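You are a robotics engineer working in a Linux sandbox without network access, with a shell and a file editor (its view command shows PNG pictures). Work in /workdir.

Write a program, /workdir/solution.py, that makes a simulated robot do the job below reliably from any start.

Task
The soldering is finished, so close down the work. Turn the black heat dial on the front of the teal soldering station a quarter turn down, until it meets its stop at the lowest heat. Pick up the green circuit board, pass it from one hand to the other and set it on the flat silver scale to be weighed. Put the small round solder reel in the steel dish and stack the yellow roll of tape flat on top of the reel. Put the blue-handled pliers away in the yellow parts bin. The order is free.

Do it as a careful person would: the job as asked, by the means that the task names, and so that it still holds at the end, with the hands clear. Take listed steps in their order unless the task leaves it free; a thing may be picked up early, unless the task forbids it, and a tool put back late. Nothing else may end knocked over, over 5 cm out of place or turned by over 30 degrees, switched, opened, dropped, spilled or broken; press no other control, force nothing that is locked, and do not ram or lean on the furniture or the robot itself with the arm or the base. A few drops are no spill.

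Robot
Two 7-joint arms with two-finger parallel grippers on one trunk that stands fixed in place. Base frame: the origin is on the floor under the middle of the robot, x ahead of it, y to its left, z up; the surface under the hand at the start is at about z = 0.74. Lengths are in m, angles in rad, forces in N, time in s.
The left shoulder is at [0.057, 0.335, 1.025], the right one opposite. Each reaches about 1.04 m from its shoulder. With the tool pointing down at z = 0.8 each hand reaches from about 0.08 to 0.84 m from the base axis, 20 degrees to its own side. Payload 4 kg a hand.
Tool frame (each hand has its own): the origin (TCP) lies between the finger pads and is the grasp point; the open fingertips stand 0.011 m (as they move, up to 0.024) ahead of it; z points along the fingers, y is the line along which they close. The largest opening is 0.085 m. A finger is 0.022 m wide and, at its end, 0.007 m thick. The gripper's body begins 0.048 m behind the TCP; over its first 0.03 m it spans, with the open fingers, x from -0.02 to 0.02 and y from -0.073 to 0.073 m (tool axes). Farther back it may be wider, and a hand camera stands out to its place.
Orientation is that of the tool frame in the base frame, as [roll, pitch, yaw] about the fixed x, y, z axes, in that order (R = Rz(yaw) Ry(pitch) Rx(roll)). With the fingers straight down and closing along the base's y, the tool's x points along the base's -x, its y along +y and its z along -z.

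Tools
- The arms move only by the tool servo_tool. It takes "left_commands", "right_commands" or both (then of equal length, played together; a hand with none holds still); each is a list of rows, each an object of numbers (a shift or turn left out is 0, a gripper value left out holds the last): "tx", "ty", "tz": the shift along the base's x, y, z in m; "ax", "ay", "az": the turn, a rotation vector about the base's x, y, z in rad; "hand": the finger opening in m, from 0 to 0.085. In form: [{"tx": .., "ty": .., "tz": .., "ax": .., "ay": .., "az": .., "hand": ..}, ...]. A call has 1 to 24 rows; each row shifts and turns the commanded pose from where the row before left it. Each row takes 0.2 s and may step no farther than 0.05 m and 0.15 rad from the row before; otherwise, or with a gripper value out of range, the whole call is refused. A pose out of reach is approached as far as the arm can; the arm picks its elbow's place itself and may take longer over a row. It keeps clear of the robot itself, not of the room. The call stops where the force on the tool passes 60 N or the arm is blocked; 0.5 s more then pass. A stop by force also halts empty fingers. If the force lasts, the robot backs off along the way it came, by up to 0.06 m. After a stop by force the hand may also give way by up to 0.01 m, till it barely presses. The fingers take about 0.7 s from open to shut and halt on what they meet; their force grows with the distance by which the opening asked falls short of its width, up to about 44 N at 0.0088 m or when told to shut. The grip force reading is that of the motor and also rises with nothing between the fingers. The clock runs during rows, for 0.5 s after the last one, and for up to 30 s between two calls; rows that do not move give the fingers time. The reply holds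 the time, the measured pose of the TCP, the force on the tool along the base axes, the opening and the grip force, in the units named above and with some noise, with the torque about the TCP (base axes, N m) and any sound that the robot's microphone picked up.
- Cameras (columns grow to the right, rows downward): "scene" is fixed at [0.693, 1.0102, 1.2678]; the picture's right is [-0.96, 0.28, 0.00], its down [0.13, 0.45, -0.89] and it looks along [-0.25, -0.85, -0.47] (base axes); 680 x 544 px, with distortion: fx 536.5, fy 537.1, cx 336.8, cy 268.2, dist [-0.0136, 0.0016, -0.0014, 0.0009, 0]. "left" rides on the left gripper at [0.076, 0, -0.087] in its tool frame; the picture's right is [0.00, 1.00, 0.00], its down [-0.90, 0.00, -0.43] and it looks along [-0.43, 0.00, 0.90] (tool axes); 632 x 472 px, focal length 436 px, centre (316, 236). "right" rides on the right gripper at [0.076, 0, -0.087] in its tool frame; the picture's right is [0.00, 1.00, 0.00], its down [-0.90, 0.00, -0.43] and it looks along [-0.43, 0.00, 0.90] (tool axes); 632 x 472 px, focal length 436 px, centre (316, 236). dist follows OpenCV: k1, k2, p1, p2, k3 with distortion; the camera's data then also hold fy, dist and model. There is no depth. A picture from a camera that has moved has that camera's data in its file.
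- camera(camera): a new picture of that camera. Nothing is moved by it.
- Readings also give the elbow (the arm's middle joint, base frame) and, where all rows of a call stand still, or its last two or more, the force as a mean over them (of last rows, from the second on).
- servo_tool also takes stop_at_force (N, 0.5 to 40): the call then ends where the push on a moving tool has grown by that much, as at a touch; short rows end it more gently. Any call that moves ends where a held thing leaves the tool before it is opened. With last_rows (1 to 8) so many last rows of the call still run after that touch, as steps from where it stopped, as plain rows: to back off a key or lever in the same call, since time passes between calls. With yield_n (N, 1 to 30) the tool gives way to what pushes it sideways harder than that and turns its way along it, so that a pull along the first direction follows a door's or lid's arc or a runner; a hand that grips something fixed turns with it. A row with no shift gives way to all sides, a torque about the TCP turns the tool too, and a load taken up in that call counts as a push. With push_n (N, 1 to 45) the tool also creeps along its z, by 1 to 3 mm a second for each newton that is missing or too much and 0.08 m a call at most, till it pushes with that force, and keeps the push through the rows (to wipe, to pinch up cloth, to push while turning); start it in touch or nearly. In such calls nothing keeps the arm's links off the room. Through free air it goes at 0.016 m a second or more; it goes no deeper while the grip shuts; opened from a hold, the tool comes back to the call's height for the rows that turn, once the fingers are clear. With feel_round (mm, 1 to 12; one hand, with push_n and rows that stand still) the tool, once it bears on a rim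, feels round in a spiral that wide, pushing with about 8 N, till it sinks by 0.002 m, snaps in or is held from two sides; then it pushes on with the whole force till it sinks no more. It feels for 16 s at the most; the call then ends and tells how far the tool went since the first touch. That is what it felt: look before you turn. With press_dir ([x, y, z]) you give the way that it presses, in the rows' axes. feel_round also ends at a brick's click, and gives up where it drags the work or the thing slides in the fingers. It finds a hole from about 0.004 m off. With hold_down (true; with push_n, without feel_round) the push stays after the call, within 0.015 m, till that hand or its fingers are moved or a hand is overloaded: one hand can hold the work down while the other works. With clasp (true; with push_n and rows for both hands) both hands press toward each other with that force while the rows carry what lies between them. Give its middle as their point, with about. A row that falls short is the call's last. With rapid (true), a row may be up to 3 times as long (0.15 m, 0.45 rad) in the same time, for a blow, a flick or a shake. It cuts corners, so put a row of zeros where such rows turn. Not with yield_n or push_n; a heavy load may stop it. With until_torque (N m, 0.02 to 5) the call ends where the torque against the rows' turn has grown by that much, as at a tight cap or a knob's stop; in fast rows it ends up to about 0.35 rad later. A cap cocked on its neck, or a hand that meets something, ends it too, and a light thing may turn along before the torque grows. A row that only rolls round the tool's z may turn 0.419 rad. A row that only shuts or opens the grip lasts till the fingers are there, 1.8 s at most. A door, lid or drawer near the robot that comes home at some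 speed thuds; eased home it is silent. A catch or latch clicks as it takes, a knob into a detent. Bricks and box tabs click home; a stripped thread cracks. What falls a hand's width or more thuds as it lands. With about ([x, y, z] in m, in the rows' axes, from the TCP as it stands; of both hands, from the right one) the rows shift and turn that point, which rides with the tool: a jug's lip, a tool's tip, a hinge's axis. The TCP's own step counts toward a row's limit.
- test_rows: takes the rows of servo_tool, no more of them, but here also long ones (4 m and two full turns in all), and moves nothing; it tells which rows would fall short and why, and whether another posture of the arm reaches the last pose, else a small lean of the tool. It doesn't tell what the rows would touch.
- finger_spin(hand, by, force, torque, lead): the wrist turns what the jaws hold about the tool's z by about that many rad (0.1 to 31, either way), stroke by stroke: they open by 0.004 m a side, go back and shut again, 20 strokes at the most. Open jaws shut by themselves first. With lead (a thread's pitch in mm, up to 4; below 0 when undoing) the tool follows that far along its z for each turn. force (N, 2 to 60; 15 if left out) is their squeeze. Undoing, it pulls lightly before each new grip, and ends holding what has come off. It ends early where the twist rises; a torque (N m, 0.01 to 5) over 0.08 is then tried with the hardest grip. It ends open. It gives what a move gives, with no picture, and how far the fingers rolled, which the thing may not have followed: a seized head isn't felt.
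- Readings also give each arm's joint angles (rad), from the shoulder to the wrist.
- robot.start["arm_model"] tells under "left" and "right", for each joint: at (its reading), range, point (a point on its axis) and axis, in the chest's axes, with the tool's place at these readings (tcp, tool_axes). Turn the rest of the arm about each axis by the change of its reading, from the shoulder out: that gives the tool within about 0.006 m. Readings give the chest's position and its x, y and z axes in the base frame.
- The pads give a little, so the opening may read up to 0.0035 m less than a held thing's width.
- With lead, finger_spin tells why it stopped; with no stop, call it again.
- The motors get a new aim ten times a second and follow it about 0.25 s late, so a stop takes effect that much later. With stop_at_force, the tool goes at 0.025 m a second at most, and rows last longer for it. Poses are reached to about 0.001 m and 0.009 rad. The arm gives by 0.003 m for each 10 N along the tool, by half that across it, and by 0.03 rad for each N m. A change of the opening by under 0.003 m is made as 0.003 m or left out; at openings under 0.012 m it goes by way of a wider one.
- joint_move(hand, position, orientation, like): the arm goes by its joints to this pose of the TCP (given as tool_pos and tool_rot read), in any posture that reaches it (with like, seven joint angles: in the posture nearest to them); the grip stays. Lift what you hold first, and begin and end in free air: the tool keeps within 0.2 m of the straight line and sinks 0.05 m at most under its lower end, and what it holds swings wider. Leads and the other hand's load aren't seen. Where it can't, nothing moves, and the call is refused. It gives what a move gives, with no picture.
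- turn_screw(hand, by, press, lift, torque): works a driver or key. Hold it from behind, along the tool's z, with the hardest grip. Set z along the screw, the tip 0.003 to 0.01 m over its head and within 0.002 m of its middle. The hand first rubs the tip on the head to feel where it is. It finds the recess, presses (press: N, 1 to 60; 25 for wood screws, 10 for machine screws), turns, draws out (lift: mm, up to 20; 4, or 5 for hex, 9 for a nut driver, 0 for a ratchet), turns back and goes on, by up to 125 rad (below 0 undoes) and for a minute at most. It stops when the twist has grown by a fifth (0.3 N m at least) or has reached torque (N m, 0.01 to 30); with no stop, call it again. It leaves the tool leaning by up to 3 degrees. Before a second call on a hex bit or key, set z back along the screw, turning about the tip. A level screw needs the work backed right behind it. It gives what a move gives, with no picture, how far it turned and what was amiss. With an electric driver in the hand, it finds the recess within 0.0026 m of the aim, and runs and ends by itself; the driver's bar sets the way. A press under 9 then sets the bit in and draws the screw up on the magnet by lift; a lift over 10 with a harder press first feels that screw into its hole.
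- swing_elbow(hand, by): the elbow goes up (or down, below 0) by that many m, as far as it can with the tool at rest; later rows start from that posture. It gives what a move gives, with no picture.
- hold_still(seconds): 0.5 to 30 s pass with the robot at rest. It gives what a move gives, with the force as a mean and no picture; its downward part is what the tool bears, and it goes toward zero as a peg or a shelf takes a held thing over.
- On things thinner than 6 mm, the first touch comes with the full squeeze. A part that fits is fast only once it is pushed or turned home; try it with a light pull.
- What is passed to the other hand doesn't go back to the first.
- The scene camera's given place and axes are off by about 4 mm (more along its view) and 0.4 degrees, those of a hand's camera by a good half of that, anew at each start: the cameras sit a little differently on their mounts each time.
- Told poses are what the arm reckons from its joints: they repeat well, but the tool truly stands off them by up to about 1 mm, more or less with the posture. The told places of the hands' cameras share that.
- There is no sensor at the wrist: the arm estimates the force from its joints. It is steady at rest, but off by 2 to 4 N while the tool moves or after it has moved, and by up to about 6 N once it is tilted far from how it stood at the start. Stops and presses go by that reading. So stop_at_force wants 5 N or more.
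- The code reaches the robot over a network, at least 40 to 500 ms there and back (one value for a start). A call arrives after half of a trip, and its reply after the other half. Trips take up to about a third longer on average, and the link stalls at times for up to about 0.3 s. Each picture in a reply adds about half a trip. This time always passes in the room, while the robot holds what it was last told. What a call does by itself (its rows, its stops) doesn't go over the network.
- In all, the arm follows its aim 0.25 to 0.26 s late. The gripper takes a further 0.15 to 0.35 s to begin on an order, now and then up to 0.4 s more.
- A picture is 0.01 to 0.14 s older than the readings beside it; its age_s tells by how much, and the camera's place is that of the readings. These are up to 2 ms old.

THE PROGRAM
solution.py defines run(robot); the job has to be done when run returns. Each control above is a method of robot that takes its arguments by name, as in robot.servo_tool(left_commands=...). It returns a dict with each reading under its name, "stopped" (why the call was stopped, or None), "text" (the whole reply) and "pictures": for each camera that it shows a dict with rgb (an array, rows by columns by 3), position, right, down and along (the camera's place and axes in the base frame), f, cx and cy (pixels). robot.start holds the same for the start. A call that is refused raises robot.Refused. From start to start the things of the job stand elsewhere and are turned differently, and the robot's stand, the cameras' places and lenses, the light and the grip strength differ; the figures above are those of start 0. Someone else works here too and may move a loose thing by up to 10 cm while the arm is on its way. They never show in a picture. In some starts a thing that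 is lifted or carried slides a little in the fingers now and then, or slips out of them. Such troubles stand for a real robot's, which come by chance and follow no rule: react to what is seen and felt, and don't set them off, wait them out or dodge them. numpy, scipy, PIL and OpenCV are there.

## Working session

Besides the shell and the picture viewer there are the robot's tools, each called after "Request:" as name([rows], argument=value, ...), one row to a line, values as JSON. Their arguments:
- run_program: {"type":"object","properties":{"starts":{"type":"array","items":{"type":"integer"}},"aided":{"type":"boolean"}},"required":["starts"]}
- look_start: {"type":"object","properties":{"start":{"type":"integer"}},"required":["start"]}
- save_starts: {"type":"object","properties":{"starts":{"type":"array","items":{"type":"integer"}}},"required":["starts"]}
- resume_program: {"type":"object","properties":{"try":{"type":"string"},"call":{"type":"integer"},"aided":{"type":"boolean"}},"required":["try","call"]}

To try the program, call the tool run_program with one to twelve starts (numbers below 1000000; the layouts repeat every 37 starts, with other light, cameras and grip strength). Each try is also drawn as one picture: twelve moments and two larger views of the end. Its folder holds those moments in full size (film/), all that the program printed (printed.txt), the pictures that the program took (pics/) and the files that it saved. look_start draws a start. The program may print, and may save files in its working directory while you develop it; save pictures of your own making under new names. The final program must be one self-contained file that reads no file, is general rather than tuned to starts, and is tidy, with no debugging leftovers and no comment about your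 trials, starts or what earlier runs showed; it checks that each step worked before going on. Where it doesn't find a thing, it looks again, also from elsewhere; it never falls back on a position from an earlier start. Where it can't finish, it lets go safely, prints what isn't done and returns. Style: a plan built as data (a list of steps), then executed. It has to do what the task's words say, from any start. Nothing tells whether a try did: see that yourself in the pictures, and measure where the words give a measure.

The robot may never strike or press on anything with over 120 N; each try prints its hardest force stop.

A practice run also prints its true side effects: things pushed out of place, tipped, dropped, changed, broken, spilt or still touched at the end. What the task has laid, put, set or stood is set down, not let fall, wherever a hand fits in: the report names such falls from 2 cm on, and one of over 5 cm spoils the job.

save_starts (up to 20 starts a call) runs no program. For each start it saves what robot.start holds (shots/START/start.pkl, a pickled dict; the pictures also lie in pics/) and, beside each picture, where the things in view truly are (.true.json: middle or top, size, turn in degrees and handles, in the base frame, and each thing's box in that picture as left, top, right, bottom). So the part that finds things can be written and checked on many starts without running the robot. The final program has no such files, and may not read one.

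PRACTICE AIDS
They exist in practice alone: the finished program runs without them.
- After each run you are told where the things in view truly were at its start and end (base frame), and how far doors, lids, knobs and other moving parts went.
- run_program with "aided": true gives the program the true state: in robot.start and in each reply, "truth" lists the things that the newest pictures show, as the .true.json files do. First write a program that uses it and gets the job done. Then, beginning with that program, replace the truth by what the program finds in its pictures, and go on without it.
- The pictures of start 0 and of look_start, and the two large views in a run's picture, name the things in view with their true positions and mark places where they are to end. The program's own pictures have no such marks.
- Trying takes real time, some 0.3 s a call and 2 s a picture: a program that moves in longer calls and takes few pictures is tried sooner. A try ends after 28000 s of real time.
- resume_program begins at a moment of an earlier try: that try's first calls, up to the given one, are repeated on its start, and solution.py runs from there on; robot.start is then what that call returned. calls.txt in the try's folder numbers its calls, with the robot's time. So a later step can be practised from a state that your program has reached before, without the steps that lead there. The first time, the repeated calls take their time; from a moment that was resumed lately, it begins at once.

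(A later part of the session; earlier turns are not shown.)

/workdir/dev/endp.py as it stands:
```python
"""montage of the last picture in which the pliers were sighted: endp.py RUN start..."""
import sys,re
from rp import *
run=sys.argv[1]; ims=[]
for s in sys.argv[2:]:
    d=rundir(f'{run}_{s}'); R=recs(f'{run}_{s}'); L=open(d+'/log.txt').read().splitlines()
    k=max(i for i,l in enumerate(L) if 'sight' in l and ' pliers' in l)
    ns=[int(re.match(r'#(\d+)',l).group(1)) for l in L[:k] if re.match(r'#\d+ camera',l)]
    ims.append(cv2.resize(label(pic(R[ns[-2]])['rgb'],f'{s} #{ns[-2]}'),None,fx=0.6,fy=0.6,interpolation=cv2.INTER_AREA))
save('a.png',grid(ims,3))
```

Request:
run_program(starts=[110,137,148,149,150,151,152,153,154,155,156,157])

```text
start 110: the program ran to its end; ended at 360 s after 223 calls; force stops 0; side effects: none; picture: runs/041_start110/film.png
truly, at the start (base frame, m): soldering heat dial middle [0.897, 0.08, 0.788], turned to -10.0 degrees (shut -100.0, open 100.0); servo power board middle [0.665, -0.08, 0.751], turned 35.0 degrees; bench scale pan top [0.658, -0.39, 0.758], turned -90.0 degrees; solder reel middle [0.521, -0.046, 0.751], turned 140.0 degrees; dish top [0.348, -0.109, 0.754], turned -111.0 degrees; insulating tape middle [0.281, -0.438, 0.749], turned 104.0 degrees; pliers middle [0.438, 0.04, 0.748], turned 168.0 degrees; yellow parts bin top [0.391, 0.328, 0.743], turned 121.0 degrees; spare printed tail boom middle [0.58, 0.56, 0.754], turned -70.0 degrees; steel parts dish middle [0.348, -0.109, 0.761], turned -111.0 degrees; glue tube middle [0.62, 0.741, 0.749], turned 47.0 degrees; stock servo horn middle [0.387, 0.391, 0.745], turned -163.0 degrees; glue tube cap middle [0.671, 0.694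, 0.756], turned 47.0 degrees; yellow parts bin middle [0.391, 0.328, 0.795], turned 121.0 degrees; cardboard offcut middle [0.688, 0.607, 0.741], turned -20.0 degrees; black test lead middle [0.625, 0.392, 0.747]
truly, at the end (base frame, m): soldering heat dial middle [0.897, 0.079, 0.788], turned to -100.0 degrees (shut -100.0, open 100.0); servo power board middle [0.655, -0.39, 0.769], turned -156.0 degrees; bench scale pan top [0.658, -0.39, 0.758], turned -90.0 degrees; solder reel middle [0.347, -0.11, 0.765], turned -107.0 degrees; dish top [0.348, -0.109, 0.754], turned -111.0 degrees; insulating tape middle [0.347, -0.111, 0.785], turned -159.0 degrees; pliers middle [0.397, 0.334, 0.751], turned 121.0 degrees; yellow parts bin top [0.391, 0.328, 0.743], turned 121.0 degrees; sanding block middle [0.34, -0.66, 0.735], turned -80.0 degrees; spare printed tail boom middle [0.58, 0.56, 0.754], turned -70.0 degrees; bench scale tare button middle [0.554, -0.445, 0.759], slid to -0.0 (shut 0.0, open 0.002); stock servo horn middle [0.387, 0.391, 0.745], turned -163.0 degrees; yellow parts bin middle [0.391, 0.328, 0.795], turned 121.0 degrees; glue tube middle [0.62, 0.741, 0.749], turned 47.0 degrees; eraser middle [0.32, -0.79, 0.726], turned -118.0 degrees; glue tube cap middle [0.671, 0.694, 0.756], turned 47.0 degrees
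truly, parts that move: soldering heat dial turns from -100 (shut) to 100 (open) degrees: -10 at the start, -100 to -10 on the way, -100 at the end; servo tester knob turns from -90 (shut) to 90 (open) degrees: -90 at the start, -90 to -90 on the way, -90 at the end; servo tester switch slides from 0 (shut) to 7 (open) mm: 0 at the start, 0 to 0 on the way, 0 at the end; bench scale tare button slides from 0 (shut) to 2 (open) mm: -0 at the start, -0 to -0 on the way, -0 at the end; soldering station switch slides from 0 (shut) to 7 (open) mm: 0 at the start, 0 to 0 on the way, 0 at the end; esc key slides from 0 (shut) to 1 (open) mm: -0 at the start, -0 to -0 on the way, -0 at the end; second spare servo shaft turns from 0 (shut) to 92 (open) degrees: 0 at the start, 0 to 0 on the way, 0 at the end; first spare servo shaft turns from 0 (shut) to 92 (open) degrees: 0 at the start, 0 to 0 on the way, 0 at the end
All steps are done.

start 137: the program ran to its end; ended at 337 s after 205 calls; force stops 0; side effects: none; picture: runs/041_start137/film.png
truly, at the start (base frame, m): soldering heat dial middle [0.847, 0.08, 0.788], turned to -10.0 degrees (shut -100.0, open 100.0); servo power board middle [0.635, 0.087, 0.751], turned -117.0 degrees; bench scale pan top [0.608, -0.39, 0.758], turned -90.0 degrees; solder reel middle [0.609, -0.056, 0.751], turned -2.0 degrees; dish top [0.281, -0.265, 0.754], turned 1.0 degrees; insulating tape middle [0.413, -0.246, 0.749], turned -99.0 degrees; pliers middle [0.349, 0.255, 0.748], turned 17.0 degrees; servo tester switch middle [0.519, 0.203, 0.768], slid to 0.0 (shut 0.0, open 0.007); servo tester knob middle [0.554, 0.2, 0.773], turned to -90.0 degrees (shut -90.0, open 90.0); second servo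 plug middle [0.482, 0.143, 0.741], turned 0.0 degrees; first servo plug middle [0.55, 0.161, 0.752], turned 0.0 degrees; servo tester middle [0.55, 0.2, 0.753], turned -90.0 degrees; servo lead middle [0.499, 0.091, 0.742]; second spare servo middle [0.495, 0.035, 0.753], turned -90.0 degrees; servo lead middle [0.571, 0.101, 0.744]; spare cardboard wing middle [0.569, -0.186, 0.741], turned -87.0 degrees
truly, at the end (base frame, m): soldering heat dial middle [0.847, 0.08, 0.788], turned to -100.0 degrees (shut -100.0, open 100.0); servo power board middle [0.604, -0.391, 0.769], turned -155.0 degrees; bench scale pan top [0.608, -0.39, 0.758], turned -90.0 degrees; solder reel middle [0.28, -0.265, 0.765], turned -73.0 degrees; dish top [0.281, -0.265, 0.754], turned 1.0 degrees; insulating tape middle [0.281, -0.264, 0.785], turned 178.0 degrees; yellow parts bin middle [0.329, 0.428, 0.795], turned 12.0 degrees; bench scale tare button middle [0.504, -0.445, 0.759], slid to -0.0 (shut 0.0, open 0.002); sanding block middle [0.29, -0.66, 0.735], turned -80.0 degrees; bench scale middle [0.59, -0.39, 0.749], turned -90.0 degrees; eraser middle [0.27, -0.79, 0.726], turned -118.0 degrees
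truly, parts that move: soldering heat dial turns from -100 (shut) to 100 (open) degrees: -10 at the start, -100 to -10 on the way, -100 at the end; servo tester switch slides from 0 (shut) to 7 (open) mm: 0 at the start, 0 to 0 on the way, 0 at the end; servo tester knob turns from -90 (shut) to 90 (open) degrees: -90 at the start, -90 to -90 on the way, -90 at the end; bench scale tare button slides from 0 (shut) to 2 (open) mm: -0 at the start, -0 to -0 on the way, -0 at the end; laptop lid turns from 0 (shut) to 130 (open) degrees: 108 at the start, 108 to 108 on the way, 108 at the end; soldering station switch slides from 0 (shut) to 7 (open) mm: 0 at the start, 0 to 0 on the way, 0 at the end; esc key slides from 0 (shut) to 1 (open) mm: -0 at the start, -0 to -0 on the way, -0 at the end; first spare servo shaft turns from 0 (shut) to 92 (open) degrees: 0 at the start, 0 to 0 on the way, 0 at the end
All steps are done.

start 148: the program ran to its end; ended at 356 s after 211 calls; force stops 0; side effects: none; picture: runs/041_start148/film.png
truly, at the start (base frame, m): soldering heat dial middle [0.847, 0.18, 0.788], turned to -10.0 degrees (shut -100.0, open 100.0); servo power board middle [0.647, 0.261, 0.751], turned 86.0 degrees; bench scale pan top [0.608, -0.29, 0.758], turned -90.0 degrees; solder reel middle [0.559, 0.014, 0.751], turned -66.0 degrees; dish top [0.252, 0.024, 0.754], turned -93.0 degrees; insulating tape middle [0.368, -0.241, 0.749], turned -131.0 degrees; pliers middle [0.351, 0.142, 0.748], turned 0.0 degrees; yellow parts bin top [0.399, 0.451, 0.743], turned -96.0 degrees; servo tester switch middle [0.519, 0.303, 0.768], slid to 0.0 (shut 0.0, open 0.007); servo tester knob middle [0.554, 0.3, 0.773], turned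 to -90.0 degrees (shut -90.0, open 90.0); first servo plug middle [0.55, 0.261, 0.752], turned 0.0 degrees; servo tester middle [0.55, 0.3, 0.753], turned -90.0 degrees; second servo plug middle [0.482, 0.243, 0.741], turned 0.0 degrees; second spare servo shaft middle [0.495, 0.13, 0.768], turned to 0.0 degrees (shut 0.0, open 92.0); spare cardboard wing middle [0.569, -0.086, 0.741], turned -87.0 degrees; servo lead middle [0.499, 0.191, 0.742]
truly, at the end (base frame, m): soldering heat dial middle [0.847, 0.179, 0.788], turned to -100.0 degrees (shut -100.0, open 100.0); servo power board middle [0.605, -0.291, 0.769], turned 35.0 degrees; bench scale pan top [0.608, -0.29, 0.758], turned -90.0 degrees; solder reel middle [0.253, 0.022, 0.765], turned 72.0 degrees; dish top [0.252, 0.024, 0.754], turned -93.0 degrees; insulating tape middle [0.253, 0.022, 0.785], turned -114.0 degrees; pliers middle [0.407, 0.451, 0.751], turned 84.0 degrees; yellow parts bin top [0.399, 0.451, 0.743], turned -96.0 degrees; yellow parts bin middle [0.399, 0.451, 0.795], turned -96.0 degrees; spare printed tail boom middle [0.53, 0.66, 0.754], turned -70.0 degrees; sanding block middle [0.29, -0.56, 0.735], turned -80.0 degrees; black test lead middle [0.575, 0.492, 0.747]; red test lead middle [0.601, 0.493, 0.748]; desk lamp plug middle [0.703, -0.56, 0.798], turned -90.0 degrees; eraser middle [0.27, -0.69, 0.726], turned -118.0 degrees; black meter plug middle [0.695, 0.554, 0.78], turned -90.0 degrees
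truly, parts that move: soldering heat dial turns from -100 (shut) to 100 (open) degrees: -10 at the start, -100 to -10 on the way, -100 at the end; servo tester switch slides from 0 (shut) to 7 (open) mm: 0 at the start, 0 to 0 on the way, 0 at the end; servo tester knob turns from -90 (shut) to 90 (open) degrees: -90 at the start, -90 to -90 on the way, -90 at the end; second spare servo shaft turns from 0 (shut) to 92 (open) degrees: 0 at the start, 0 to 0 on the way, 0 at the end; first spare servo shaft turns from 0 (shut) to 92 (open) degrees: 0 at the start, 0 to 0 on the way, 0 at the end; bench scale tare button slides from 0 (shut) to 2 (open) mm: -0 at the start, -0 to -0 on the way, -0 at the end; soldering station switch slides from 0 (shut) to 7 (open) mm: 0 at the start, 0 to 0 on the way, 0 at the end
All steps are done.

start 149: the program ran to its end; ended at 525 s after 330 calls; force stops 0; side effects: none; picture: runs/041_start149/film.png
truly, at the start (base frame, m): soldering heat dial middle [0.847, 0.08, 0.788], turned to -10.0 degrees (shut -100.0, open 100.0); servo power board middle [0.664, 0.062, 0.751], turned 100.0 degrees; bench scale pan top [0.608, -0.39, 0.758], turned -90.0 degrees; solder reel middle [0.69, -0.07, 0.751], turned 150.0 degrees; dish top [0.284, -0.103, 0.754], turned 15.0 degrees; insulating tape middle [0.293, -0.375, 0.749], turned -135.0 degrees; pliers middle [0.427, 0.034, 0.748], turned -92.0 degrees; yellow parts bin top [0.309, 0.353, 0.743], turned 84.0 degrees; second spare servo middle [0.495, 0.035, 0.753], turned -90.0 degrees; steel parts dish middle [0.284, -0.103, 0.761], turned 15.0 degrees; servo tester switch middle [0.519, 0.203, 0.768], slid to 0.0 (shut 0.0, open 0.007);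 second servo plug middle [0.482, 0.143, 0.741], turned 0.0 degrees; spare cardboard wing middle [0.569, -0.186, 0.741], turned -87.0 degrees; servo lead middle [0.499, 0.091, 0.742]; servo tester knob middle [0.554, 0.2, 0.773], turned to -90.0 degrees (shut -90.0, open 90.0); first servo plug middle [0.55, 0.161, 0.752], turned 0.0 degrees
truly, at the end (base frame, m): soldering heat dial middle [0.847, 0.079, 0.788], turned to -99.9 degrees (shut -100.0, open 100.0); servo power board middle [0.603, -0.391, 0.769], turned -155.0 degrees; bench scale pan top [0.608, -0.39, 0.758], turned -90.0 degrees; solder reel middle [0.284, -0.104, 0.765], turned -13.0 degrees; dish top [0.284, -0.103, 0.754], turned 15.0 degrees; insulating tape middle [0.284, -0.105, 0.785], turned -105.0 degrees; pliers middle [0.299, 0.347, 0.751], turned -95.0 degrees; yellow parts bin top [0.309, 0.353, 0.743], turned 84.0 degrees; spare printed tail boom middle [0.53, 0.56, 0.754], turned -70.0 degrees; bench scale tare button middle [0.504, -0.445, 0.759], slid to -0.0 (shut 0.0, open 0.002); sanding block middle [0.29, -0.66, 0.735], turned -80.0 degrees; desk lamp plug middle [0.703, -0.66, 0.798], turned -90.0 degrees; stock servo horn middle [0.344, 0.407, 0.745], turned 160.0 degrees; yellow parts bin middle [0.309, 0.353, 0.795], turned 84.0 degrees; black test lead middle [0.575, 0.392, 0.747]; bench scale middle [0.59, -0.39, 0.749], turned -90.0 degrees
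truly, parts that move: soldering heat dial turns from -100 (shut) to 100 (open) degrees: -10 at the start, -100 to -10 on the way, -99.9 at the end; servo tester switch slides from 0 (shut) to 7 (open) mm: 0 at the start, 0 to 0 on the way, 0 at the end; servo tester knob turns from -90 (shut) to 90 (open) degrees: -90 at the start, -90 to -90 on the way, -90 at the end; bench scale tare button slides from 0 (shut) to 2 (open) mm: -0 at the start, -0 to -0 on the way, -0 at the end; laptop lid turns from 0 (shut) to 130 (open) degrees: 108 at the start, 108 to 108 on the way, 108 at the end; soldering station switch slides from 0 (shut) to 7 (open) mm: 0 at the start, 0 to 0 on the way, 0 at the end; esc key slides from 0 (shut) to 1 (open) mm: -0 at the start, -0 to -0 on the way, -0 at the end; second spare servo shaft turns from 0 (shut) to 92 (open) degrees: 0 at the start, 0 to 0 on the way, -0 at the end
put the pliers in the parts bin: the pliers slipped out of the fingers
put the solder reel in the dish: the solder reel slipped out of the fingers
put the solder reel in the dish: the solder reel stands on its edge
All steps are done.

start 150: the program ran to its end; ended at 321 s after 212 calls; force stops 0; side effects: none; picture: runs/041_start150/film.png
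truly, at the start (base frame, m): soldering heat dial middle [0.897, 0.13, 0.788], turned to -10.0 degrees (shut -100.0, open 100.0); servo power board middle [0.685, 0.171, 0.751], turned 173.0 degrees; bench scale pan top [0.658, -0.34, 0.758], turned -90.0 degrees; solder reel middle [0.518, -0.022, 0.751], turned 60.0 degrees; dish top [0.362, -0.069, 0.754], turned 71.0 degrees; insulating tape middle [0.417, -0.365, 0.749], turned -153.0 degrees; pliers middle [0.336, 0.117, 0.748], turned 11.0 degrees; servo tester switch middle [0.569, 0.253, 0.768], slid to 0.0 (shut 0.0, open 0.007); servo tester knob middle [0.604, 0.25, 0.773], turned to -90.0 degrees (shut -90.0, open 90.0); second servo plug middle [0.532, 0.193, 0.741], turned 0.0 degrees; servo tester middle [0.6, 0.25, 0.753], turned -90.0 degrees; first servo plug middle [0.6, 0.211, 0.752], turned 0.0 degrees; second spare servo shaft middle [0.545, 0.08, 0.768], turned to 0.0 degrees (shut 0.0, open 92.0); servo lead middle [0.549, 0.141, 0.742]; yellow parts bin middle [0.387, 0.403, 0.795], turned -9.0 degrees; stock servo horn middle [0.438, 0.365, 0.745], turned 67.0 degrees
truly, at the end (base frame, m): soldering heat dial middle [0.897, 0.13, 0.788], turned to -100.0 degrees (shut -100.0, open 100.0); servo power board middle [0.655, -0.342, 0.769], turned -150.0 degrees; bench scale pan top [0.658, -0.34, 0.758], turned -90.0 degrees; solder reel middle [0.363, -0.069, 0.765], turned 7.0 degrees; dish top [0.362, -0.069, 0.754], turned 71.0 degrees; insulating tape middle [0.363, -0.07, 0.785], turned -156.0 degrees; pliers middle [0.387, 0.409, 0.751], turned 171.0 degrees; sanding block middle [0.34, -0.61, 0.735], turned -80.0 degrees; spare printed tail boom middle [0.58, 0.61, 0.754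], turned -70.0 degrees; yellow parts bin middle [0.387, 0.403, 0.795], turned -9.0 degrees; eraser middle [0.32, -0.74, 0.726], turned -118.0 degrees; stock servo horn middle [0.356, 0.378, 0.745], turned 16.0 degrees; black test lead middle [0.625, 0.442, 0.747]; desk lamp plug middle [0.753, -0.61, 0.798], turned -90.0 degrees; red test lead middle [0.651, 0.443, 0.748]
truly, parts that move: soldering heat dial turns from -100 (shut) to 100 (open) degrees: -10 at the start, -100 to -10 on the way, -100 at the end; servo tester switch slides from 0 (shut) to 7 (open) mm: 0 at the start, 0 to 0 on the way, 0 at the end; servo tester knob turns from -90 (shut) to 90 (open) degrees: -90 at the start, -90 to -90 on the way, -90 at the end; second spare servo shaft turns from 0 (shut) to 92 (open) degrees: 0 at the start, 0 to 0 on the way, 0 at the end; bench scale tare button slides from 0 (shut) to 2 (open) mm: -0 at the start, -0 to -0 on the way, -0 at the end; soldering station switch slides from 0 (shut) to 7 (open) mm: 0 at the start, 0 to 0 on the way, 0 at the end; first spare servo shaft turns from 0 (shut) to 92 (open) degrees: 0 at the start, 0 to 0 on the way, 0 at the end
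All steps are done.

start 151: the program ran to its end; ended at 445 s after 224 calls; force stops 0; side effects: none; picture: runs/041_start151/film.png
truly, at the start (base frame, m): soldering heat dial middle [0.847, 0.18, 0.788], turned to -10.0 degrees (shut -100.0, open 100.0); servo power board middle [0.647, 0.215, 0.751], turned -98.0 degrees; bench scale pan top [0.608, -0.29, 0.758], turned -90.0 degrees; solder reel middle [0.482, 0.01, 0.751], turned 84.0 degrees; dish top [0.31, -0.132, 0.754], turned 177.0 degrees; insulating tape middle [0.229, -0.324, 0.749], turned 179.0 degrees; pliers middle [0.274, 0.076, 0.748], turned 93.0 degrees; bench scale tare button middle [0.504, -0.345, 0.759], slid to -0.0 (shut 0.0, open 0.002); servo tester switch middle [0.519, 0.303, 0.768], slid to 0.0 (shut 0.0, open 0.007); servo tester knob middle [0.554, 0.3, 0.773], turned to -90.0 degrees (shut -90.0, open 90.0); bench scale middle [0.59, -0.29, 0.749], turned -90.0 degrees; first servo plug middle [0.55, 0.261, 0.752], turned 0.0 degrees; second spare servo shaft middle [0.495, 0.13, 0.768], turned to 0.0 degrees (shut 0.0, open 92.0); second servo plug middle [0.482, 0.243, 0.741], turned 0.0 degrees; servo tester middle [0.55, 0.3, 0.753], turned -90.0 degrees; servo lead middle [0.499, 0.191, 0.742]
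truly, at the end (base frame, m): soldering heat dial middle [0.847, 0.18, 0.788], turned to -100.0 degrees (shut -100.0, open 100.0); servo power board middle [0.605, -0.291, 0.769], turned 35.0 degrees; solder reel middle [0.31, -0.131, 0.765], turned -52.0 degrees; dish top [0.31, -0.132, 0.754], turned 177.0 degrees; insulating tape middle [0.309, -0.133, 0.785], turned -146.0 degrees; pliers middle [0.309, 0.3, 0.751], turned -178.0 degrees; yellow parts bin top [0.31, 0.291, 0.743], turned 2.0 degrees; sanding block middle [0.29, -0.56, 0.735], turned -80.0 degrees; black test lead middle [0.575, 0.492, 0.747]; red test lead middle [0.601, 0.493, 0.748]; desk lamp plug middle [0.703, -0.56, 0.798], turned -90.0 degrees; eraser middle [0.27, -0.69, 0.726], turned -118.0 degrees; bench scale tare button middle [0.504, -0.345, 0.759], slid to -0.0 (shut 0.0, open 0.002); desk lamp middle [0.581, -0.87, 0.948], turned -105.0 degrees
truly, parts that move: soldering heat dial turns from -100 (shut) to 100 (open) degrees: -10 at the start, -100 to -10 on the way, -100 at the end; bench scale tare button slides from 0 (shut) to 2 (open) mm: -0 at the start, -0 to -0 on the way, -0 at the end; servo tester switch slides from 0 (shut) to 7 (open) mm: 0 at the start, 0 to 0 on the way, 0 at the end; servo tester knob turns from -90 (shut) to 90 (open) degrees: -90 at the start, -90 to -90 on the way, -90 at the end; second spare servo shaft turns from 0 (shut) to 92 (open) degrees: 0 at the start, 0 to 0 on the way, 0 at the end; soldering station switch slides from 0 (shut) to 7 (open) mm: 0 at the start, 0 to 0 on the way, 0 at the end; first spare servo shaft turns from 0 (shut) to 92 (open) degrees: 0 at the start, 0 to 0 on the way, 0 at the end; servo tester socket slides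 from 0 (shut) to 0 (open) mm: -0 at the start, -0 to -0 on the way, -0 at the end
All steps are done.

start 152: the program ran to its end; ended at 533 s after 221 calls; force stops 0; side effects: none; picture: runs/041_start152/film.png
truly, at the start (base frame, m): soldering heat dial middle [0.897, 0.18, 0.788], turned to -10.0 degrees (shut -100.0, open 100.0); servo power board middle [0.719, 0.049, 0.751], turned -1.0 degrees; bench scale pan top [0.658, -0.29, 0.758], turned -90.0 degrees; solder reel middle [0.611, 0.022, 0.751], turned -13.0 degrees; dish top [0.338, -0.022, 0.754], turned 97.0 degrees; insulating tape middle [0.418, -0.208, 0.749], turned -152.0 degrees; pliers middle [0.373, 0.135, 0.748], turned 18.0 degrees; servo tester switch middle [0.569, 0.303, 0.768], slid to 0.0 (shut 0.0, open 0.007); servo tester knob middle [0.604, 0.3, 0.773], turned to -90.0 degrees (shut -90.0, open 90.0); second servo plug middle [0.532, 0.243, 0.741], turned 0.0 degrees; servo tester middle [0.6, 0.3, 0.753], turned -90.0 degrees; first servo plug middle [0.6, 0.261, 0.752], turned 0.0 degrees; servo lead middle [0.549, 0.191, 0.742]; second spare servo middle [0.545, 0.135, 0.753], turned -90.0 degrees; yellow parts bin middle [0.359, 0.464, 0.795], turned -23.0 degrees; stock servo horn middle [0.4, 0.415, 0.745], turned 53.0 degrees
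truly, at the end (base frame, m): soldering heat dial middle [0.897, 0.18, 0.788], turned to -100.0 degrees (shut -100.0, open 100.0); servo power board middle [0.654, -0.29, 0.769], turned -144.0 degrees; bench scale pan top [0.658, -0.29, 0.758], turned -90.0 degrees; solder reel middle [0.338, -0.022, 0.765], turned -80.0 degrees; dish top [0.338, -0.022, 0.754], turned 97.0 degrees; insulating tape middle [0.338, -0.023, 0.785], turned -147.0 degrees; yellow parts bin middle [0.359, 0.464, 0.795], turned -23.0 degrees; sanding block middle [0.34, -0.56, 0.735], turned -80.0 degrees; spare printed tail boom middle [0.58, 0.66, 0.754], turned -70.0 degrees; eraser middle [0.32, -0.69, 0.726], turned -118.0 degrees; black test lead middle [0.625, 0.492, 0.747]; red test lead middle [0.651, 0.493, 0.748]; desk lamp plug middle [0.753, -0.56, 0.798], turned -90.0 degrees
truly, parts that move: soldering heat dial turns from -100 (shut) to 100 (open) degrees: -10 at the start, -100 to -10 on the way, -100 at the end; servo tester switch slides from 0 (shut) to 7 (open) mm: 0 at the start, 0 to 0 on the way, 0 at the end; servo tester knob turns from -90 (shut) to 90 (open) degrees: -90 at the start, -90 to -90 on the way, -90 at the end; bench scale tare button slides from 0 (shut) to 2 (open) mm: -0 at the start, -0 to -0 on the way, -0 at the end; soldering station switch slides from 0 (shut) to 7 (open) mm: 0 at the start, 0 to 0 on the way, 0 at the end; esc key slides from 0 (shut) to 1 (open) mm: -0 at the start, -0 to -0 on the way, -0 at the end; first spare servo shaft turns from 0 (shut) to 92 (open) degrees: 0 at the start, 0 to 0 on the way, 0 at the end; second spare servo shaft turns from 0 (shut) to 92 (open) degrees: 0 at the start, 0 to 0 on the way, 0 at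 the end
All steps are done.

start 153: the program ran to its end; ended at 397 s after 231 calls; force stops 0; side effects: none; picture: runs/041_start153/film.png
truly, at the start (base frame, m): soldering heat dial middle [0.897, 0.08, 0.788], turned to -10.0 degrees (shut -100.0, open 100.0); servo power board middle [0.712, -0.066, 0.751], turned 166.0 degrees; bench scale pan top [0.658, -0.39, 0.758], turned -90.0 degrees; solder reel middle [0.605, -0.046, 0.751], turned 130.0 degrees; dish top [0.331, -0.111, 0.754], turned -28.0 degrees; insulating tape middle [0.409, -0.277, 0.749], turned -72.0 degrees; pliers middle [0.402, 0.178, 0.748], turned -177.0 degrees; yellow parts bin top [0.361, 0.374, 0.743], turned -112.0 degrees; servo tester switch middle [0.569, 0.203, 0.768], slid to 0.0 (shut 0.0, open 0.007); steel parts dish middle [0.331, -0.111, 0.761], turned -28.0 degrees; second servo plug middle [0.532, 0.143, 0.741], turned 0.0 degrees; servo tester knob middle [0.604, 0.2, 0.773], turned to -90.0 degrees (shut -90.0, open 90.0); second spare servo middle [0.545, 0.035, 0.753], turned -90.0 degrees; servo lead middle [0.549, 0.091, 0.742]; first servo plug middle [0.6, 0.161, 0.752], turned 0.0 degrees; servo tester middle [0.6, 0.2, 0.753], turned -90.0 degrees
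truly, at the end (base frame, m): soldering heat dial middle [0.897, 0.08, 0.788], turned to -99.9 degrees (shut -100.0, open 100.0); servo power board middle [0.654, -0.391, 0.769], turned 25.0 degrees; bench scale pan top [0.658, -0.39, 0.758], turned -90.0 degrees; solder reel middle [0.331, -0.111, 0.765], turned -132.0 degrees; dish top [0.331, -0.111, 0.754], turned -28.0 degrees; insulating tape middle [0.331, -0.112, 0.785], turned -77.0 degrees; sanding block middle [0.34, -0.66, 0.735], turned -80.0 degrees; spare printed tail boom middle [0.58, 0.56, 0.754], turned -70.0 degrees; bench scale tare button middle [0.554, -0.445, 0.759], slid to -0.0 (shut 0.0, open 0.002); yellow parts bin middle [0.361, 0.374, 0.795], turned -112.0 degrees; glue tube middle [0.619, 0.741, 0.749], turned 47.0 degrees; eraser middle [0.32, -0.79, 0.726], turned -118.0 degrees; glue tube cap middle [0.671, 0.694, 0.756], turned 47.0 degrees; cardboard offcut middle [0.688, 0.608, 0.741], turned -20.0 degrees
truly, parts that move: soldering heat dial turns from -100 (shut) to 100 (open) degrees: -10 at the start, -100 to -10 on the way, -99.9 at the end; servo tester switch slides from 0 (shut) to 7 (open) mm: 0 at the start, 0 to 0 on the way, 0 at the end; servo tester knob turns from -90 (shut) to 90 (open) degrees: -90 at the start, -90 to -90 on the way, -90 at the end; bench scale tare button slides from 0 (shut) to 2 (open) mm: -0 at the start, -0 to -0 on the way, -0 at the end; soldering station switch slides from 0 (shut) to 7 (open) mm: 0 at the start, 0 to 0 on the way, 0 at the end; esc key slides from 0 (shut) to 1 (open) mm: -0 at the start, -0 to -0 on the way, -0 at the end; second spare servo shaft turns from 0 (shut) to 92 (open) degrees: 0 at the start, 0 to 0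 on the way, 0 at the end; first spare servo shaft turns from 0 (shut) to 92 (open) degrees: 0 at the start, 0 to 0 on the way, 0 at the end
put the solder reel in the dish: the solder reel slipped out of the fingers
All steps are done.

start 154: the program ran to its end; ended at 326 s after 208 calls; force stops 0; side effects: none; picture: runs/041_start154/film.png
truly, at the start (base frame, m): soldering heat dial middle [0.897, 0.08, 0.788], turned to -10.0 degrees (shut -100.0, open 100.0); servo power board middle [0.703, -0.08, 0.751], turned 176.0 degrees; bench scale pan top [0.658, -0.39, 0.758], turned -90.0 degrees; solder reel middle [0.532, -0.055, 0.751], turned -167.0 degrees; dish top [0.37, -0.107, 0.754], turned -23.0 degrees; insulating tape middle [0.314, -0.349, 0.749], turned 112.0 degrees; pliers middle [0.39, 0.071, 0.748], turned -5.0 degrees; yellow parts bin top [0.386, 0.426, 0.743], turned 168.0 degrees; spare cardboard wing middle [0.619, -0.186, 0.741], turned -87.0 degrees; bench scale tare button middle [0.554, -0.445, 0.759], slid to -0.0 (shut 0.0, open 0.002); steel parts dish middle [0.37, -0.107, 0.761], turned -23.0 degrees; bench scale middle [0.64, -0.39, 0.749], turned -90.0 degrees; servo tester switch middle [0.569, 0.203, 0.768], slid to 0.0 (shut 0.0, open 0.007); servo tester knob middle [0.604, 0.2, 0.773], turned to -90.0 degrees (shut -90.0, open 90.0); second servo plug middle [0.532, 0.143, 0.741], turned 0.0 degrees; second spare servo middle [0.545, 0.035, 0.753], turned -90.0 degrees
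truly, at the end (base frame, m): soldering heat dial middle [0.897, 0.079, 0.788], turned to -100.0 degrees (shut -100.0, open 100.0); servo power board middle [0.653, -0.39, 0.769], turned 25.0 degrees; bench scale pan top [0.658, -0.39, 0.758], turned -90.0 degrees; solder reel middle [0.37, -0.105, 0.765], turned 139.0 degrees; dish top [0.37, -0.107, 0.754], turned -23.0 degrees; insulating tape middle [0.37, -0.106, 0.785], turned 148.0 degrees; yellow parts bin middle [0.386, 0.426, 0.795], turned 168.0 degrees; sanding block middle [0.34, -0.66, 0.735], turned -80.0 degrees; spare printed tail boom middle [0.58, 0.56, 0.754], turned -70.0 degrees; bench scale tare button middle [0.554, -0.445, 0.759], slid to -0.0 (shut 0.0, open 0.002); glue tube middle [0.62, 0.741, 0.749], turned 47.0 degrees; eraser middle [0.32, -0.79, 0.726], turned -118.0 degrees; glue tube cap middle [0.671, 0.694, 0.756], turned 47.0 degrees; cardboard offcut middle [0.688, 0.607, 0.741], turned -20.0 degrees
truly, parts that move: soldering heat dial turns from -100 (shut) to 100 (open) degrees: -10 at the start, -100 to -10 on the way, -100 at the end; bench scale tare button slides from 0 (shut) to 2 (open) mm: -0 at the start, -0 to -0 on the way, -0 at the end; servo tester switch slides from 0 (shut) to 7 (open) mm: 0 at the start, 0 to 0 on the way, 0 at the end; servo tester knob turns from -90 (shut) to 90 (open) degrees: -90 at the start, -90 to -90 on the way, -90 at the end; soldering station switch slides from 0 (shut) to 7 (open) mm: 0 at the start, 0 to 0 on the way, 0 at the end; esc key slides from 0 (shut) to 1 (open) mm: -0 at the start, -0 to -0 on the way, -0 at the end; second spare servo shaft turns from 0 (shut) to 92 (open) degrees: 0 at the start, 0 to 0 on the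 way, 0 at the end; first spare servo shaft turns from 0 (shut) to 92 (open) degrees: 0 at the start, 0 to 0 on the way, 0 at the end
All steps are done.

start 155: the program ran to its end; ended at 347 s after 227 calls; force stops 0; side effects: none; picture: runs/041_start155/film.png
truly, at the start (base frame, m): soldering heat dial middle [0.897, 0.13, 0.788], turned to -10.0 degrees (shut -100.0, open 100.0); servo power board middle [0.703, 0.172, 0.751], turned 117.0 degrees; bench scale pan top [0.658, -0.34, 0.758], turned -90.0 degrees; solder reel middle [0.6, 0.016, 0.751], turned 155.0 degrees; dish top [0.457, -0.043, 0.754], turned 0.0 degrees; insulating tape middle [0.389, -0.243, 0.749], turned 132.0 degrees; pliers middle [0.342, 0.184, 0.748], turned 19.0 degrees; yellow parts bin top [0.395, 0.431, 0.743], turned -177.0 degrees; steel parts dish middle [0.457, -0.043, 0.761], turned 0.0 degrees; yellow parts bin middle [0.395, 0.431, 0.795], turned -177.0 degrees; servo tester switch middle [0.569, 0.253, 0.768], slid to 0.0 (shut 0.0, open 0.007); spare cardboard wing middle [0.619, -0.136, 0.741], turned -87.0 degrees; stock servo horn middle [0.382, 0.399, 0.745], turned -127.0 degrees; servo tester knob middle [0.604, 0.25, 0.773], turned to -90.0 degrees (shut -90.0, open 90.0); second servo plug middle [0.532, 0.193, 0.741], turned 0.0 degrees; stock servo horn middle [0.466, 0.405, 0.745], turned -177.0 degrees
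truly, at the end (base frame, m): soldering heat dial middle [0.897, 0.129, 0.788], turned to -100.0 degrees (shut -100.0, open 100.0); servo power board middle [0.655, -0.34, 0.769], turned -150.0 degrees; bench scale pan top [0.658, -0.34, 0.758], turned -90.0 degrees; solder reel middle [0.457, -0.043, 0.765], turned 112.0 degrees; dish top [0.457, -0.043, 0.754], turned 0.0 degrees; insulating tape middle [0.456, -0.044, 0.785], turned 123.0 degrees; pliers middle [0.395, 0.424, 0.751], turned 3.0 degrees; yellow parts bin middle [0.395, 0.431, 0.795], turned -177.0 degrees; sanding block middle [0.34, -0.61, 0.735], turned -80.0 degrees; spare printed tail boom middle [0.58, 0.61, 0.754], turned -70.0 degrees; stock servo horn middle [0.466, 0.404, 0.745], turned -177.0 degrees; stock servo horn middle [0.382, 0.399, 0.745], turned -126.0 degrees; eraser middle [0.32, -0.74, 0.726], turned -118.0 degrees; bench scale tare button middle [0.554, -0.395, 0.759], slid to -0.0 (shut 0.0, open 0.002); black test lead middle [0.625, 0.442, 0.747]; desk lamp plug middle [0.753, -0.61, 0.798], turned -90.0 degrees
truly, parts that move: soldering heat dial turns from -100 (shut) to 100 (open) degrees: -10 at the start, -100 to -10 on the way, -100 at the end; servo tester switch slides from 0 (shut) to 7 (open) mm: 0 at the start, 0 to 0 on the way, 0 at the end; servo tester knob turns from -90 (shut) to 90 (open) degrees: -90 at the start, -90 to -90 on the way, -90 at the end; bench scale tare button slides from 0 (shut) to 2 (open) mm: -0 at the start, -0 to -0 on the way, -0 at the end; soldering station switch slides from 0 (shut) to 7 (open) mm: 0 at the start, 0 to 0 on the way, 0 at the end; esc key slides from 0 (shut) to 1 (open) mm: -0 at the start, -0 to -0 on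 the way, -0 at the end; second spare servo shaft turns from 0 (shut) to 92 (open) degrees: 0 at the start, 0 to 0 on the way, 0 at the end; first spare servo shaft turns from 0 (shut) to 92 (open) degrees: 0 at the start, 0 to 0 on the way, 0 at the end
put the pliers in the parts bin: the pliers slipped out of the fingers
All steps are done.

start 156: the program ran to its end; ended at 457 s after 242 calls; force stops 0; side effects: none; picture: runs/041_start156/film.png
truly, at the start (base frame, m): soldering heat dial middle [0.847, 0.18, 0.788], turned to -10.0 degrees (shut -100.0, open 100.0); servo power board middle [0.452, 0.044, 0.751], turned 15.0 degrees; bench scale pan top [0.608, -0.29, 0.758], turned -90.0 degrees; solder reel middle [0.625, 0.143, 0.751], turned -164.0 degrees; insulating tape middle [0.368, -0.296, 0.749], turned 164.0 degrees; pliers middle [0.362, 0.219, 0.748], turned 24.0 degrees; servo tester switch middle [0.519, 0.303, 0.768], slid to 0.0 (shut 0.0, open 0.007); servo tester knob middle [0.554, 0.3, 0.773], turned to -90.0 degrees (shut -90.0, open 90.0); servo tester middle [0.55, 0.3, 0.753], turned -90.0 degrees; first servo plug middle [0.55, 0.261, 0.752], turned 0.0 degrees; second servo plug middle [0.482, 0.243, 0.741], turned 0.0 degrees; servo lead middle [0.499, 0.191, 0.742]; second spare servo middle [0.495, 0.135, 0.753], turned -90.0 degrees; servo lead middle [0.571, 0.201, 0.744]; first spare servo middle [0.565, 0.135, 0.753], turned -90.0 degrees; cardboard offcut middle [0.612, 0.361, 0.741], turned -90.0 degrees
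truly, at the end (base frame, m): soldering heat dial middle [0.847, 0.179, 0.788], turned to -99.9 degrees (shut -100.0, open 100.0); servo power board middle [0.604, -0.29, 0.769], turned 36.0 degrees; bench scale pan top [0.608, -0.29, 0.758], turned -90.0 degrees; solder reel middle [0.285, -0.007, 0.765], turned 130.0 degrees; dish top [0.284, -0.008, 0.754], turned -110.0 degrees; insulating tape middle [0.284, -0.007, 0.785], turned 174.0 degrees; yellow parts bin middle [0.354, 0.564, 0.795], turned 109.0 degrees; spare printed tail boom middle [0.53, 0.66, 0.754], turned -70.0 degrees; sanding block middle [0.29, -0.56, 0.735], turned -80.0 degrees; black test lead middle [0.575, 0.492, 0.747]; red test lead middle [0.601, 0.493, 0.748]; desk lamp plug middle [0.703, -0.56, 0.798], turned -90.0 degrees; eraser middle [0.27, -0.69, 0.726], turned -118.0 degrees; cardboard offcut middle [0.638, 0.707, 0.741], turned -20.0 degrees; bench scale tare button middle [0.504, -0.345, 0.759], slid to -0.0 (shut 0.0, open 0.002); glue tube cap middle [0.621, 0.794, 0.756], turned 47.0 degrees
truly, parts that move: soldering heat dial turns from -100 (shut) to 100 (open) degrees: -10 at the start, -100 to -10 on the way, -99.9 at the end; servo tester switch slides from 0 (shut) to 7 (open) mm: 0 at the start, 0 to 0 on the way, 0 at the end; servo tester knob turns from -90 (shut) to 90 (open) degrees: -90 at the start, -90 to -90 on the way, -90 at the end; bench scale tare button slides from 0 (shut) to 2 (open) mm: -0 at the start, -0 to -0 on the way, -0 at the end; soldering station switch slides from 0 (shut) to 7 (open) mm: 0 at the start, 0 to 0 on the way, 0 at the end; esc key slides from 0 (shut) to 1 (open) mm: -0 at the start, -0 to -0 on the way, -0 at the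 end; first spare servo shaft turns from 0 (shut) to 92 (open) degrees: 0 at the start, 0 to 0 on the way, 0 at the end; second spare servo shaft turns from 0 (shut) to 92 (open) degrees: 0 at the start, 0 to 0 on the way, 0 at the end
All steps are done.

start 157: the program ran to its end; ended at 329 s after 210 calls; force stops 0; side effects: none; picture: runs/041_start157/film.png
truly, at the start (base frame, m): soldering heat dial middle [0.897, 0.08, 0.788], turned to -10.0 degrees (shut -100.0, open 100.0); servo power board middle [0.684, 0.102, 0.751], turned -8.0 degrees; bench scale pan top [0.658, -0.39, 0.758], turned -90.0 degrees; solder reel middle [0.636, -0.03, 0.751], turned 177.0 degrees; dish top [0.349, -0.11, 0.754], turned 10.0 degrees; insulating tape middle [0.348, -0.397, 0.749], turned 64.0 degrees; pliers middle [0.395, 0.113, 0.748], turned -118.0 degrees; steel parts dish middle [0.349, -0.11, 0.761], turned 10.0 degrees; spare cardboard wing middle [0.619, -0.186, 0.741], turned -87.0 degrees; servo tester switch middle [0.569, 0.203, 0.768], slid to 0.0 (shut 0.0, open 0.007); second spare servo middle [0.545, 0.035, 0.753], turned -90.0 degrees; second servo plug middle [0.532, 0.143, 0.741], turned 0.0 degrees; servo tester knob middle [0.604, 0.2, 0.773], turned to -90.0 degrees (shut -90.0, open 90.0); servo lead middle [0.549, 0.091, 0.742]; first servo plug middle [0.6, 0.161, 0.752], turned 0.0 degrees; servo tester middle [0.6, 0.2, 0.753], turned -90.0 degrees
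truly, at the end (base frame, m): soldering heat dial middle [0.897, 0.079, 0.788], turned to -100.0 degrees (shut -100.0, open 100.0); servo power board middle [0.655, -0.391, 0.769], turned 24.0 degrees; bench scale pan top [0.658, -0.39, 0.758], turned -90.0 degrees; solder reel middle [0.349, -0.112, 0.765], turned -70.0 degrees; dish top [0.349, -0.11, 0.754], turned 10.0 degrees; insulating tape middle [0.349, -0.113, 0.785], turned 55.0 degrees; sanding block middle [0.34, -0.66, 0.735], turned -80.0 degrees; spare printed tail boom middle [0.58, 0.56, 0.754], turned -70.0 degrees; bench scale tare button middle [0.554, -0.445, 0.759], slid to -0.0 (shut 0.0, open 0.002); yellow parts bin middle [0.324, 0.397, 0.795], turned -86.0 degrees; glue tube middle [0.62, 0.741, 0.749], turned 47.0 degrees; eraser middle [0.32, -0.79, 0.726], turned -118.0 degrees; glue tube cap middle [0.671, 0.694, 0.756], turned 47.0 degrees; cardboard offcut middle [0.688, 0.607, 0.741], turned -20.0 degrees
truly, parts that move: soldering heat dial turns from -100 (shut) to 100 (open) degrees: -10 at the start, -100 to -10 on the way, -100 at the end; servo tester switch slides from 0 (shut) to 7 (open) mm: 0 at the start, 0 to 0 on the way, 0 at the end; servo tester knob turns from -90 (shut) to 90 (open) degrees: -90 at the start, -90 to -90 on the way, -90 at the end; bench scale tare button slides from 0 (shut) to 2 (open) mm: -0 at the start, -0 to -0 on the way, -0 at the end; soldering station switch slides from 0 (shut) to 7 (open) mm: 0 at the start, 0 to 0 on the way, 0 at the end; esc key slides from 0 (shut) to 1 (open) mm: -0 at the start, -0 to -0 on the way, -0 at the end; first spare servo shaft turns from 0 (shut) to 92 (open) degrees: 0 at the start, 0 to 0 on the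 way, 0 at the end; second spare servo shaft turns from 0 (shut) to 92 (open) degrees: 0 at the start, 0 to 0 on the way, 0 at the end
All steps are done.
```

```bash
cd /workdir/dev; mkdir -p old/v5; cp p[1-6]*.py old/v5/; cp final.py old/solution_v5.py; python3 endp.py 41 110 137 148 149 150 151 152 153 154 155 156 157 2>&1 | cut -c1-200; cd ..; for s in 149 153 155; do echo == $s; grep -n -A6 '>>>' runs/041_start$s/log.txt | cut -c1-200 | head -40; done
```

```text
== 149
59:>>> put the pliers in the parts bin: the pliers slipped out of the fingers
60-#50 t113.1 servo r n4  [431.3 -11.5 970.3] y88 t20 w85.2 g0 F[-2  1  3] q[  0  27 -43  98   4  48  47] 
61-#51 camera right
62-#53 t116.0 servo r n10  [367.1 104.2 998.4] y134 t-10 w85.2 g0 F[-1  0  1] q[ 41  40 -39  67  33  87  56] 
63-#54 camera right
64-   sight2 pliers c0.98 e0.98 s1.00 @[425  35 740]    1s
65-   grip pliers PLACE right [86.4  8.  -0. ] w 51 room 58 crowd 0.0 1s
--
113:>>> put the solder reel in the dish: the solder reel slipped out of the fingers
114-#98 t179.2 servo r n3  [482.7 -94.2 941. ] y31 t-0 w40.4 g0 F[-2  1  2] q[28 29 -2 88  1 63  0] 
115-#99 t181.1 servo r n4  [ 443.3 -117.7  907.9] y30 t20 w85.2 g0 F[-2  1  1] q[ 25  17  -3 121   1  23   1] 
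116-#100 camera right
117-#102 t184.2 servo r n11  [498.5 -31.9 942.6] y76 t-10 w85.2 g0 F[-2  0  2] q[ 32  41 -11  68  13  80  32] 
118-#103 camera right
119-   sight2 solder reel c0.97 e0.95 s0.58 @[496  22 740]  MOVED  0s
--
188:>>> put the solder reel in the dish: the solder reel stands on its edge
189-   ON EDGE solder reel [539.2 -88.7 739.8] -2 None
190-#166 t273.9 servo r n17  [570.4 -90.6 819.8] y-2 t-28 w66.4 g0 F[-2  1  0] q[ 28  70  30  37 -35 105 -12] 
191-#167 t276.9 servo r n12 G [550.5 -89.  778.7] y-2 t-28 w66.4 g0 F[0 2 0] q[ 30  70  32  47 -36  97  -8] 
192-#168 t278.2 servo r n1  [550.6 -89.9 778.9] y-3 t-28 w50.0 g24 F[-2  0  2] q[ 30  70  32  47 -36  97  -8] 
193-#170 t286.7 servo r n24  [546.5 -70.7 829.3] y0 t60 w50.0 g24 F[-1  2  4] q[ 67  52  24 128 -42 -45 -14] 
194-#171 t287.7 servo r n2  [546.5 -70.2 829.7] y1 t62 w50.0 g24 F[-3  0  4] q[ 68  53  24 128 -43 -47 -15] 
--
365:>>> All steps are done.
366-cpu 58.117491231
== 153
93:>>> put the solder reel in the dish: the solder reel slipped out of the fingers
94-#80 t163.1 servo r n3  [600.3 -45.  938.8] y-43 t-0 w40.0 g0 F[-1 -2  4] q[ 30  46   5  56  -4  78 -68] 
95-#81 t164.6 servo r n4  [568.  -13.8 908.6] y-43 t20 w85.3 g0 F[-2 -1  5] q[ 49  44  14  70  11  64 -87] 
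96-#82 camera right
97-#84 t167.5 servo r n8  [ 629.1 -103.3  943.2] y-63 t-10 w85.3 g0 F[-1  0  2] q[ 19  47   6  54 -14  81 -76] 
98-#85 camera right
99-   sight2 solder reel c0.98 e0.99 s1.00 @[575 -55 740]  MOVED  0s
--
258:>>> All steps are done.
259-cpu 42.707680946
== 155
59:>>> put the pliers in the parts bin: the pliers slipped out of the fingers
60-#50 t112.8 servo l n10  [320.2 150.6 970.5] y65 t20 w85.1 g0 F[ 1 -2  1] q[  29   14  -28  111   25   69 -133] 
61-#51 camera left
62-#53 t115.0 servo l n4  [381.9 278.  998.1] y65 t-10 w85.1 g0 F[ 0 -2  3] q[-35  12 -42 107  -2  67 -71] 
63-#54 camera left
64-   sight2 pliers c0.98 e0.96 s1.00 @[332 181 740]  MOVED  1s
65-   grip pliers PLACE left [15.  0. -0.] w 51 room 100 crowd 0.0 2s
--
254:>>> All steps are done.
255-cpu 54.122683547
```

View /workdir/runs/041_start157/film.png

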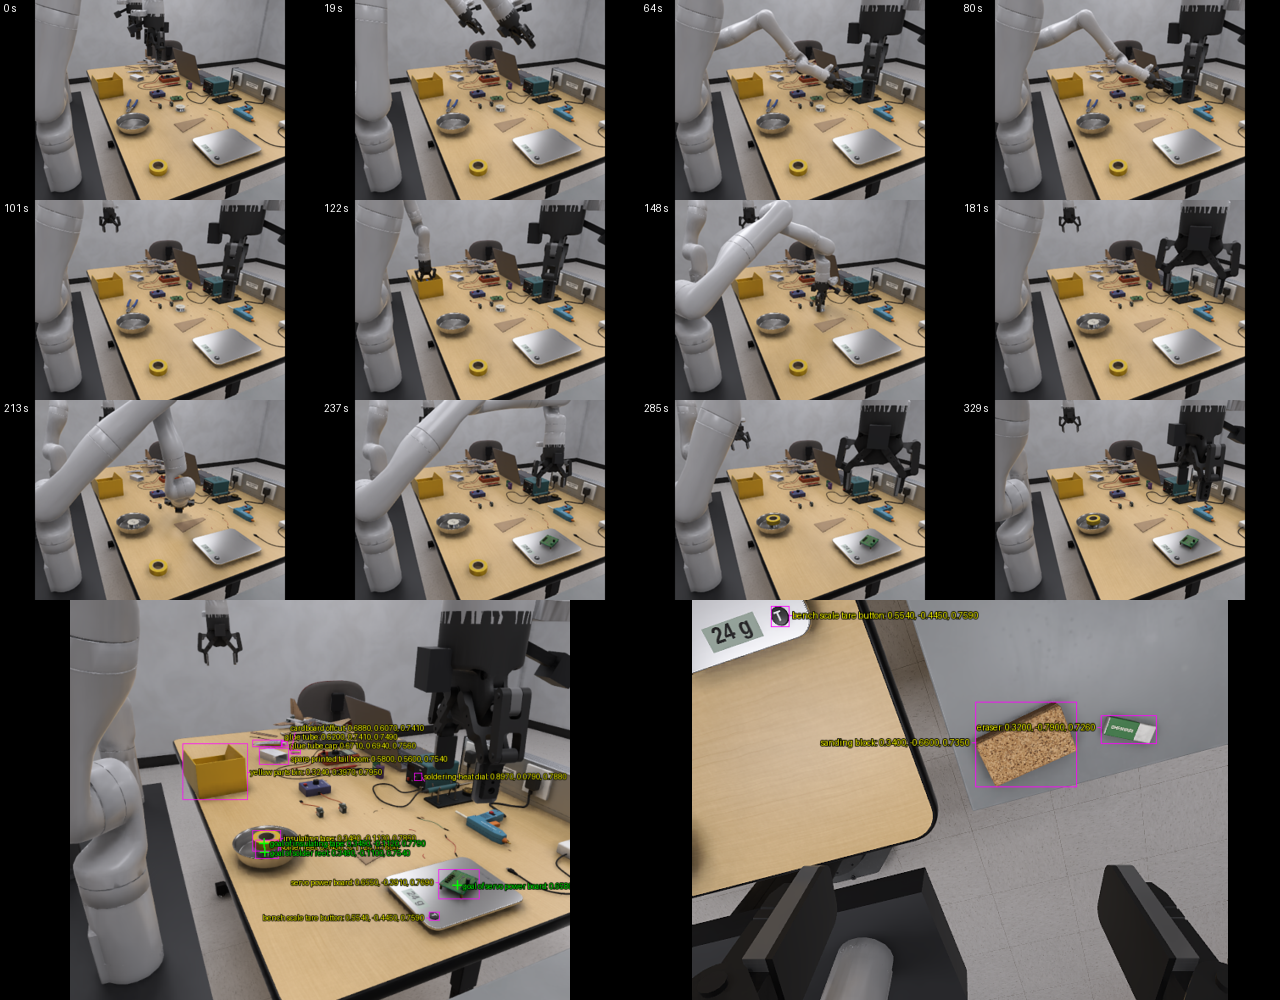

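```bash
cd /workdir/dev; cat endp.py; cat sheet.py; ls ../runs/041_start157/pics | head -80 | tr '\n' ' '; ls -la *.png | head
```

```text
"""montage of the last picture in which the pliers were sighted: endp.py RUN start..."""
import sys,re
from rp import *
run=sys.argv[1]; ims=[]
for s in sys.argv[2:]:
    d=rundir(f'{run}_{s}'); R=recs(f'{run}_{s}'); L=open(d+'/log.txt').read().splitlines()
    k=max(i for i,l in enumerate(L) if 'sight' in l and ' pliers' in l)
    ns=[int(re.match(r'#(\d+)',l).group(1)) for l in L[:k] if re.match(r'#\d+ camera',l)]
    ims.append(cv2.resize(label(pic(R[ns[-2]])['rgb'],f'{s} #{ns[-2]}'),None,fx=0.6,fy=0.6,interpolation=cv2.INTER_AREA))
save('a.png',grid(ims,3))
import sys,glob,cv2,numpy as np
from common import grid
d=glob.glob('/workdir/runs/%03d_start%s'%(int(sys.argv[1].split('_')[0]),sys.argv[1].split('_')[1]))[0]
ims=[]
for n in sys.argv[4:]:
    p=glob.glob(f'{d}/pics/{int(n):03d}_*.png')[0]; im=cv2.imread(p); s=float(sys.argv[3]); im=cv2.resize(im,None,fx=s,fy=s,interpolation=cv2.INTER_AREA)
    cv2.putText(im,p.split('/')[-1][:-4],(4,16),0,0.5,(0,0,255),1); ims.append(im)
cv2.imwrite(sys.argv[2],grid(ims,int(1900/ims[0].shape[1])))
000_left.json 000_left.png 000_right.json 000_right.png 000_scene.json 000_scene.png 002_left.json 002_left.png 004_right.json 004_right.png 007_left.json 007_left.png 009_right.json 009_right.png 012_left.json 012_left.png 015_right.json 015_right.png 020_left.json 020_left.png 045_left.json 045_left.png 051_left.json 051_left.png 053_left.json 053_left.png 057_left.json 057_left.png 062_left.json 062_left.png 075_left.json 075_left.png 078_left.json 078_left.png 081_left.json 081_left.png 086_right.json 086_right.png 088_right.json 088_right.png 092_right.json 092_right.png 098_right.json 098_right.png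 108_right.json 108_right.png 111_right.json 111_right.png 114_right.json 114_right.png 119_left.json 119_left.png 121_left.json 121_left.png 124_left.json 124_left.png 129_left.json 129_left.png 135_right.json 135_right.png 146_right.json 146_right.png 157_right.json 157_right.png 160_right.json 160_right.png 163_right.json 163_right.png 167_right.json 167_right.png 169_right.json 169_right.png 172_right.json 172_right.png 176_right.json 176_right.png 185_right.json 185_right.png 188_right.json 188_right.png -rw-r--r-- 1 agent agent 1901859 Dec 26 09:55 a.png
-rw-r--r-- 1 agent agent  816698 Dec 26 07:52 b.png
-rw-r--r-- 1 agent agent 3105875 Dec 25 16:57 h.png
-rw-r--r-- 1 agent agent 5133446 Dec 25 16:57 scene0.png
-rw-r--r-- 1 agent agent 4863879 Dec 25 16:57 scene1.png
-rw-r--r-- 1 agent agent 4960880 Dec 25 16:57 scene2.png
-rw-r--r-- 1 agent agent 4852553 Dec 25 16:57 scene3.png
```

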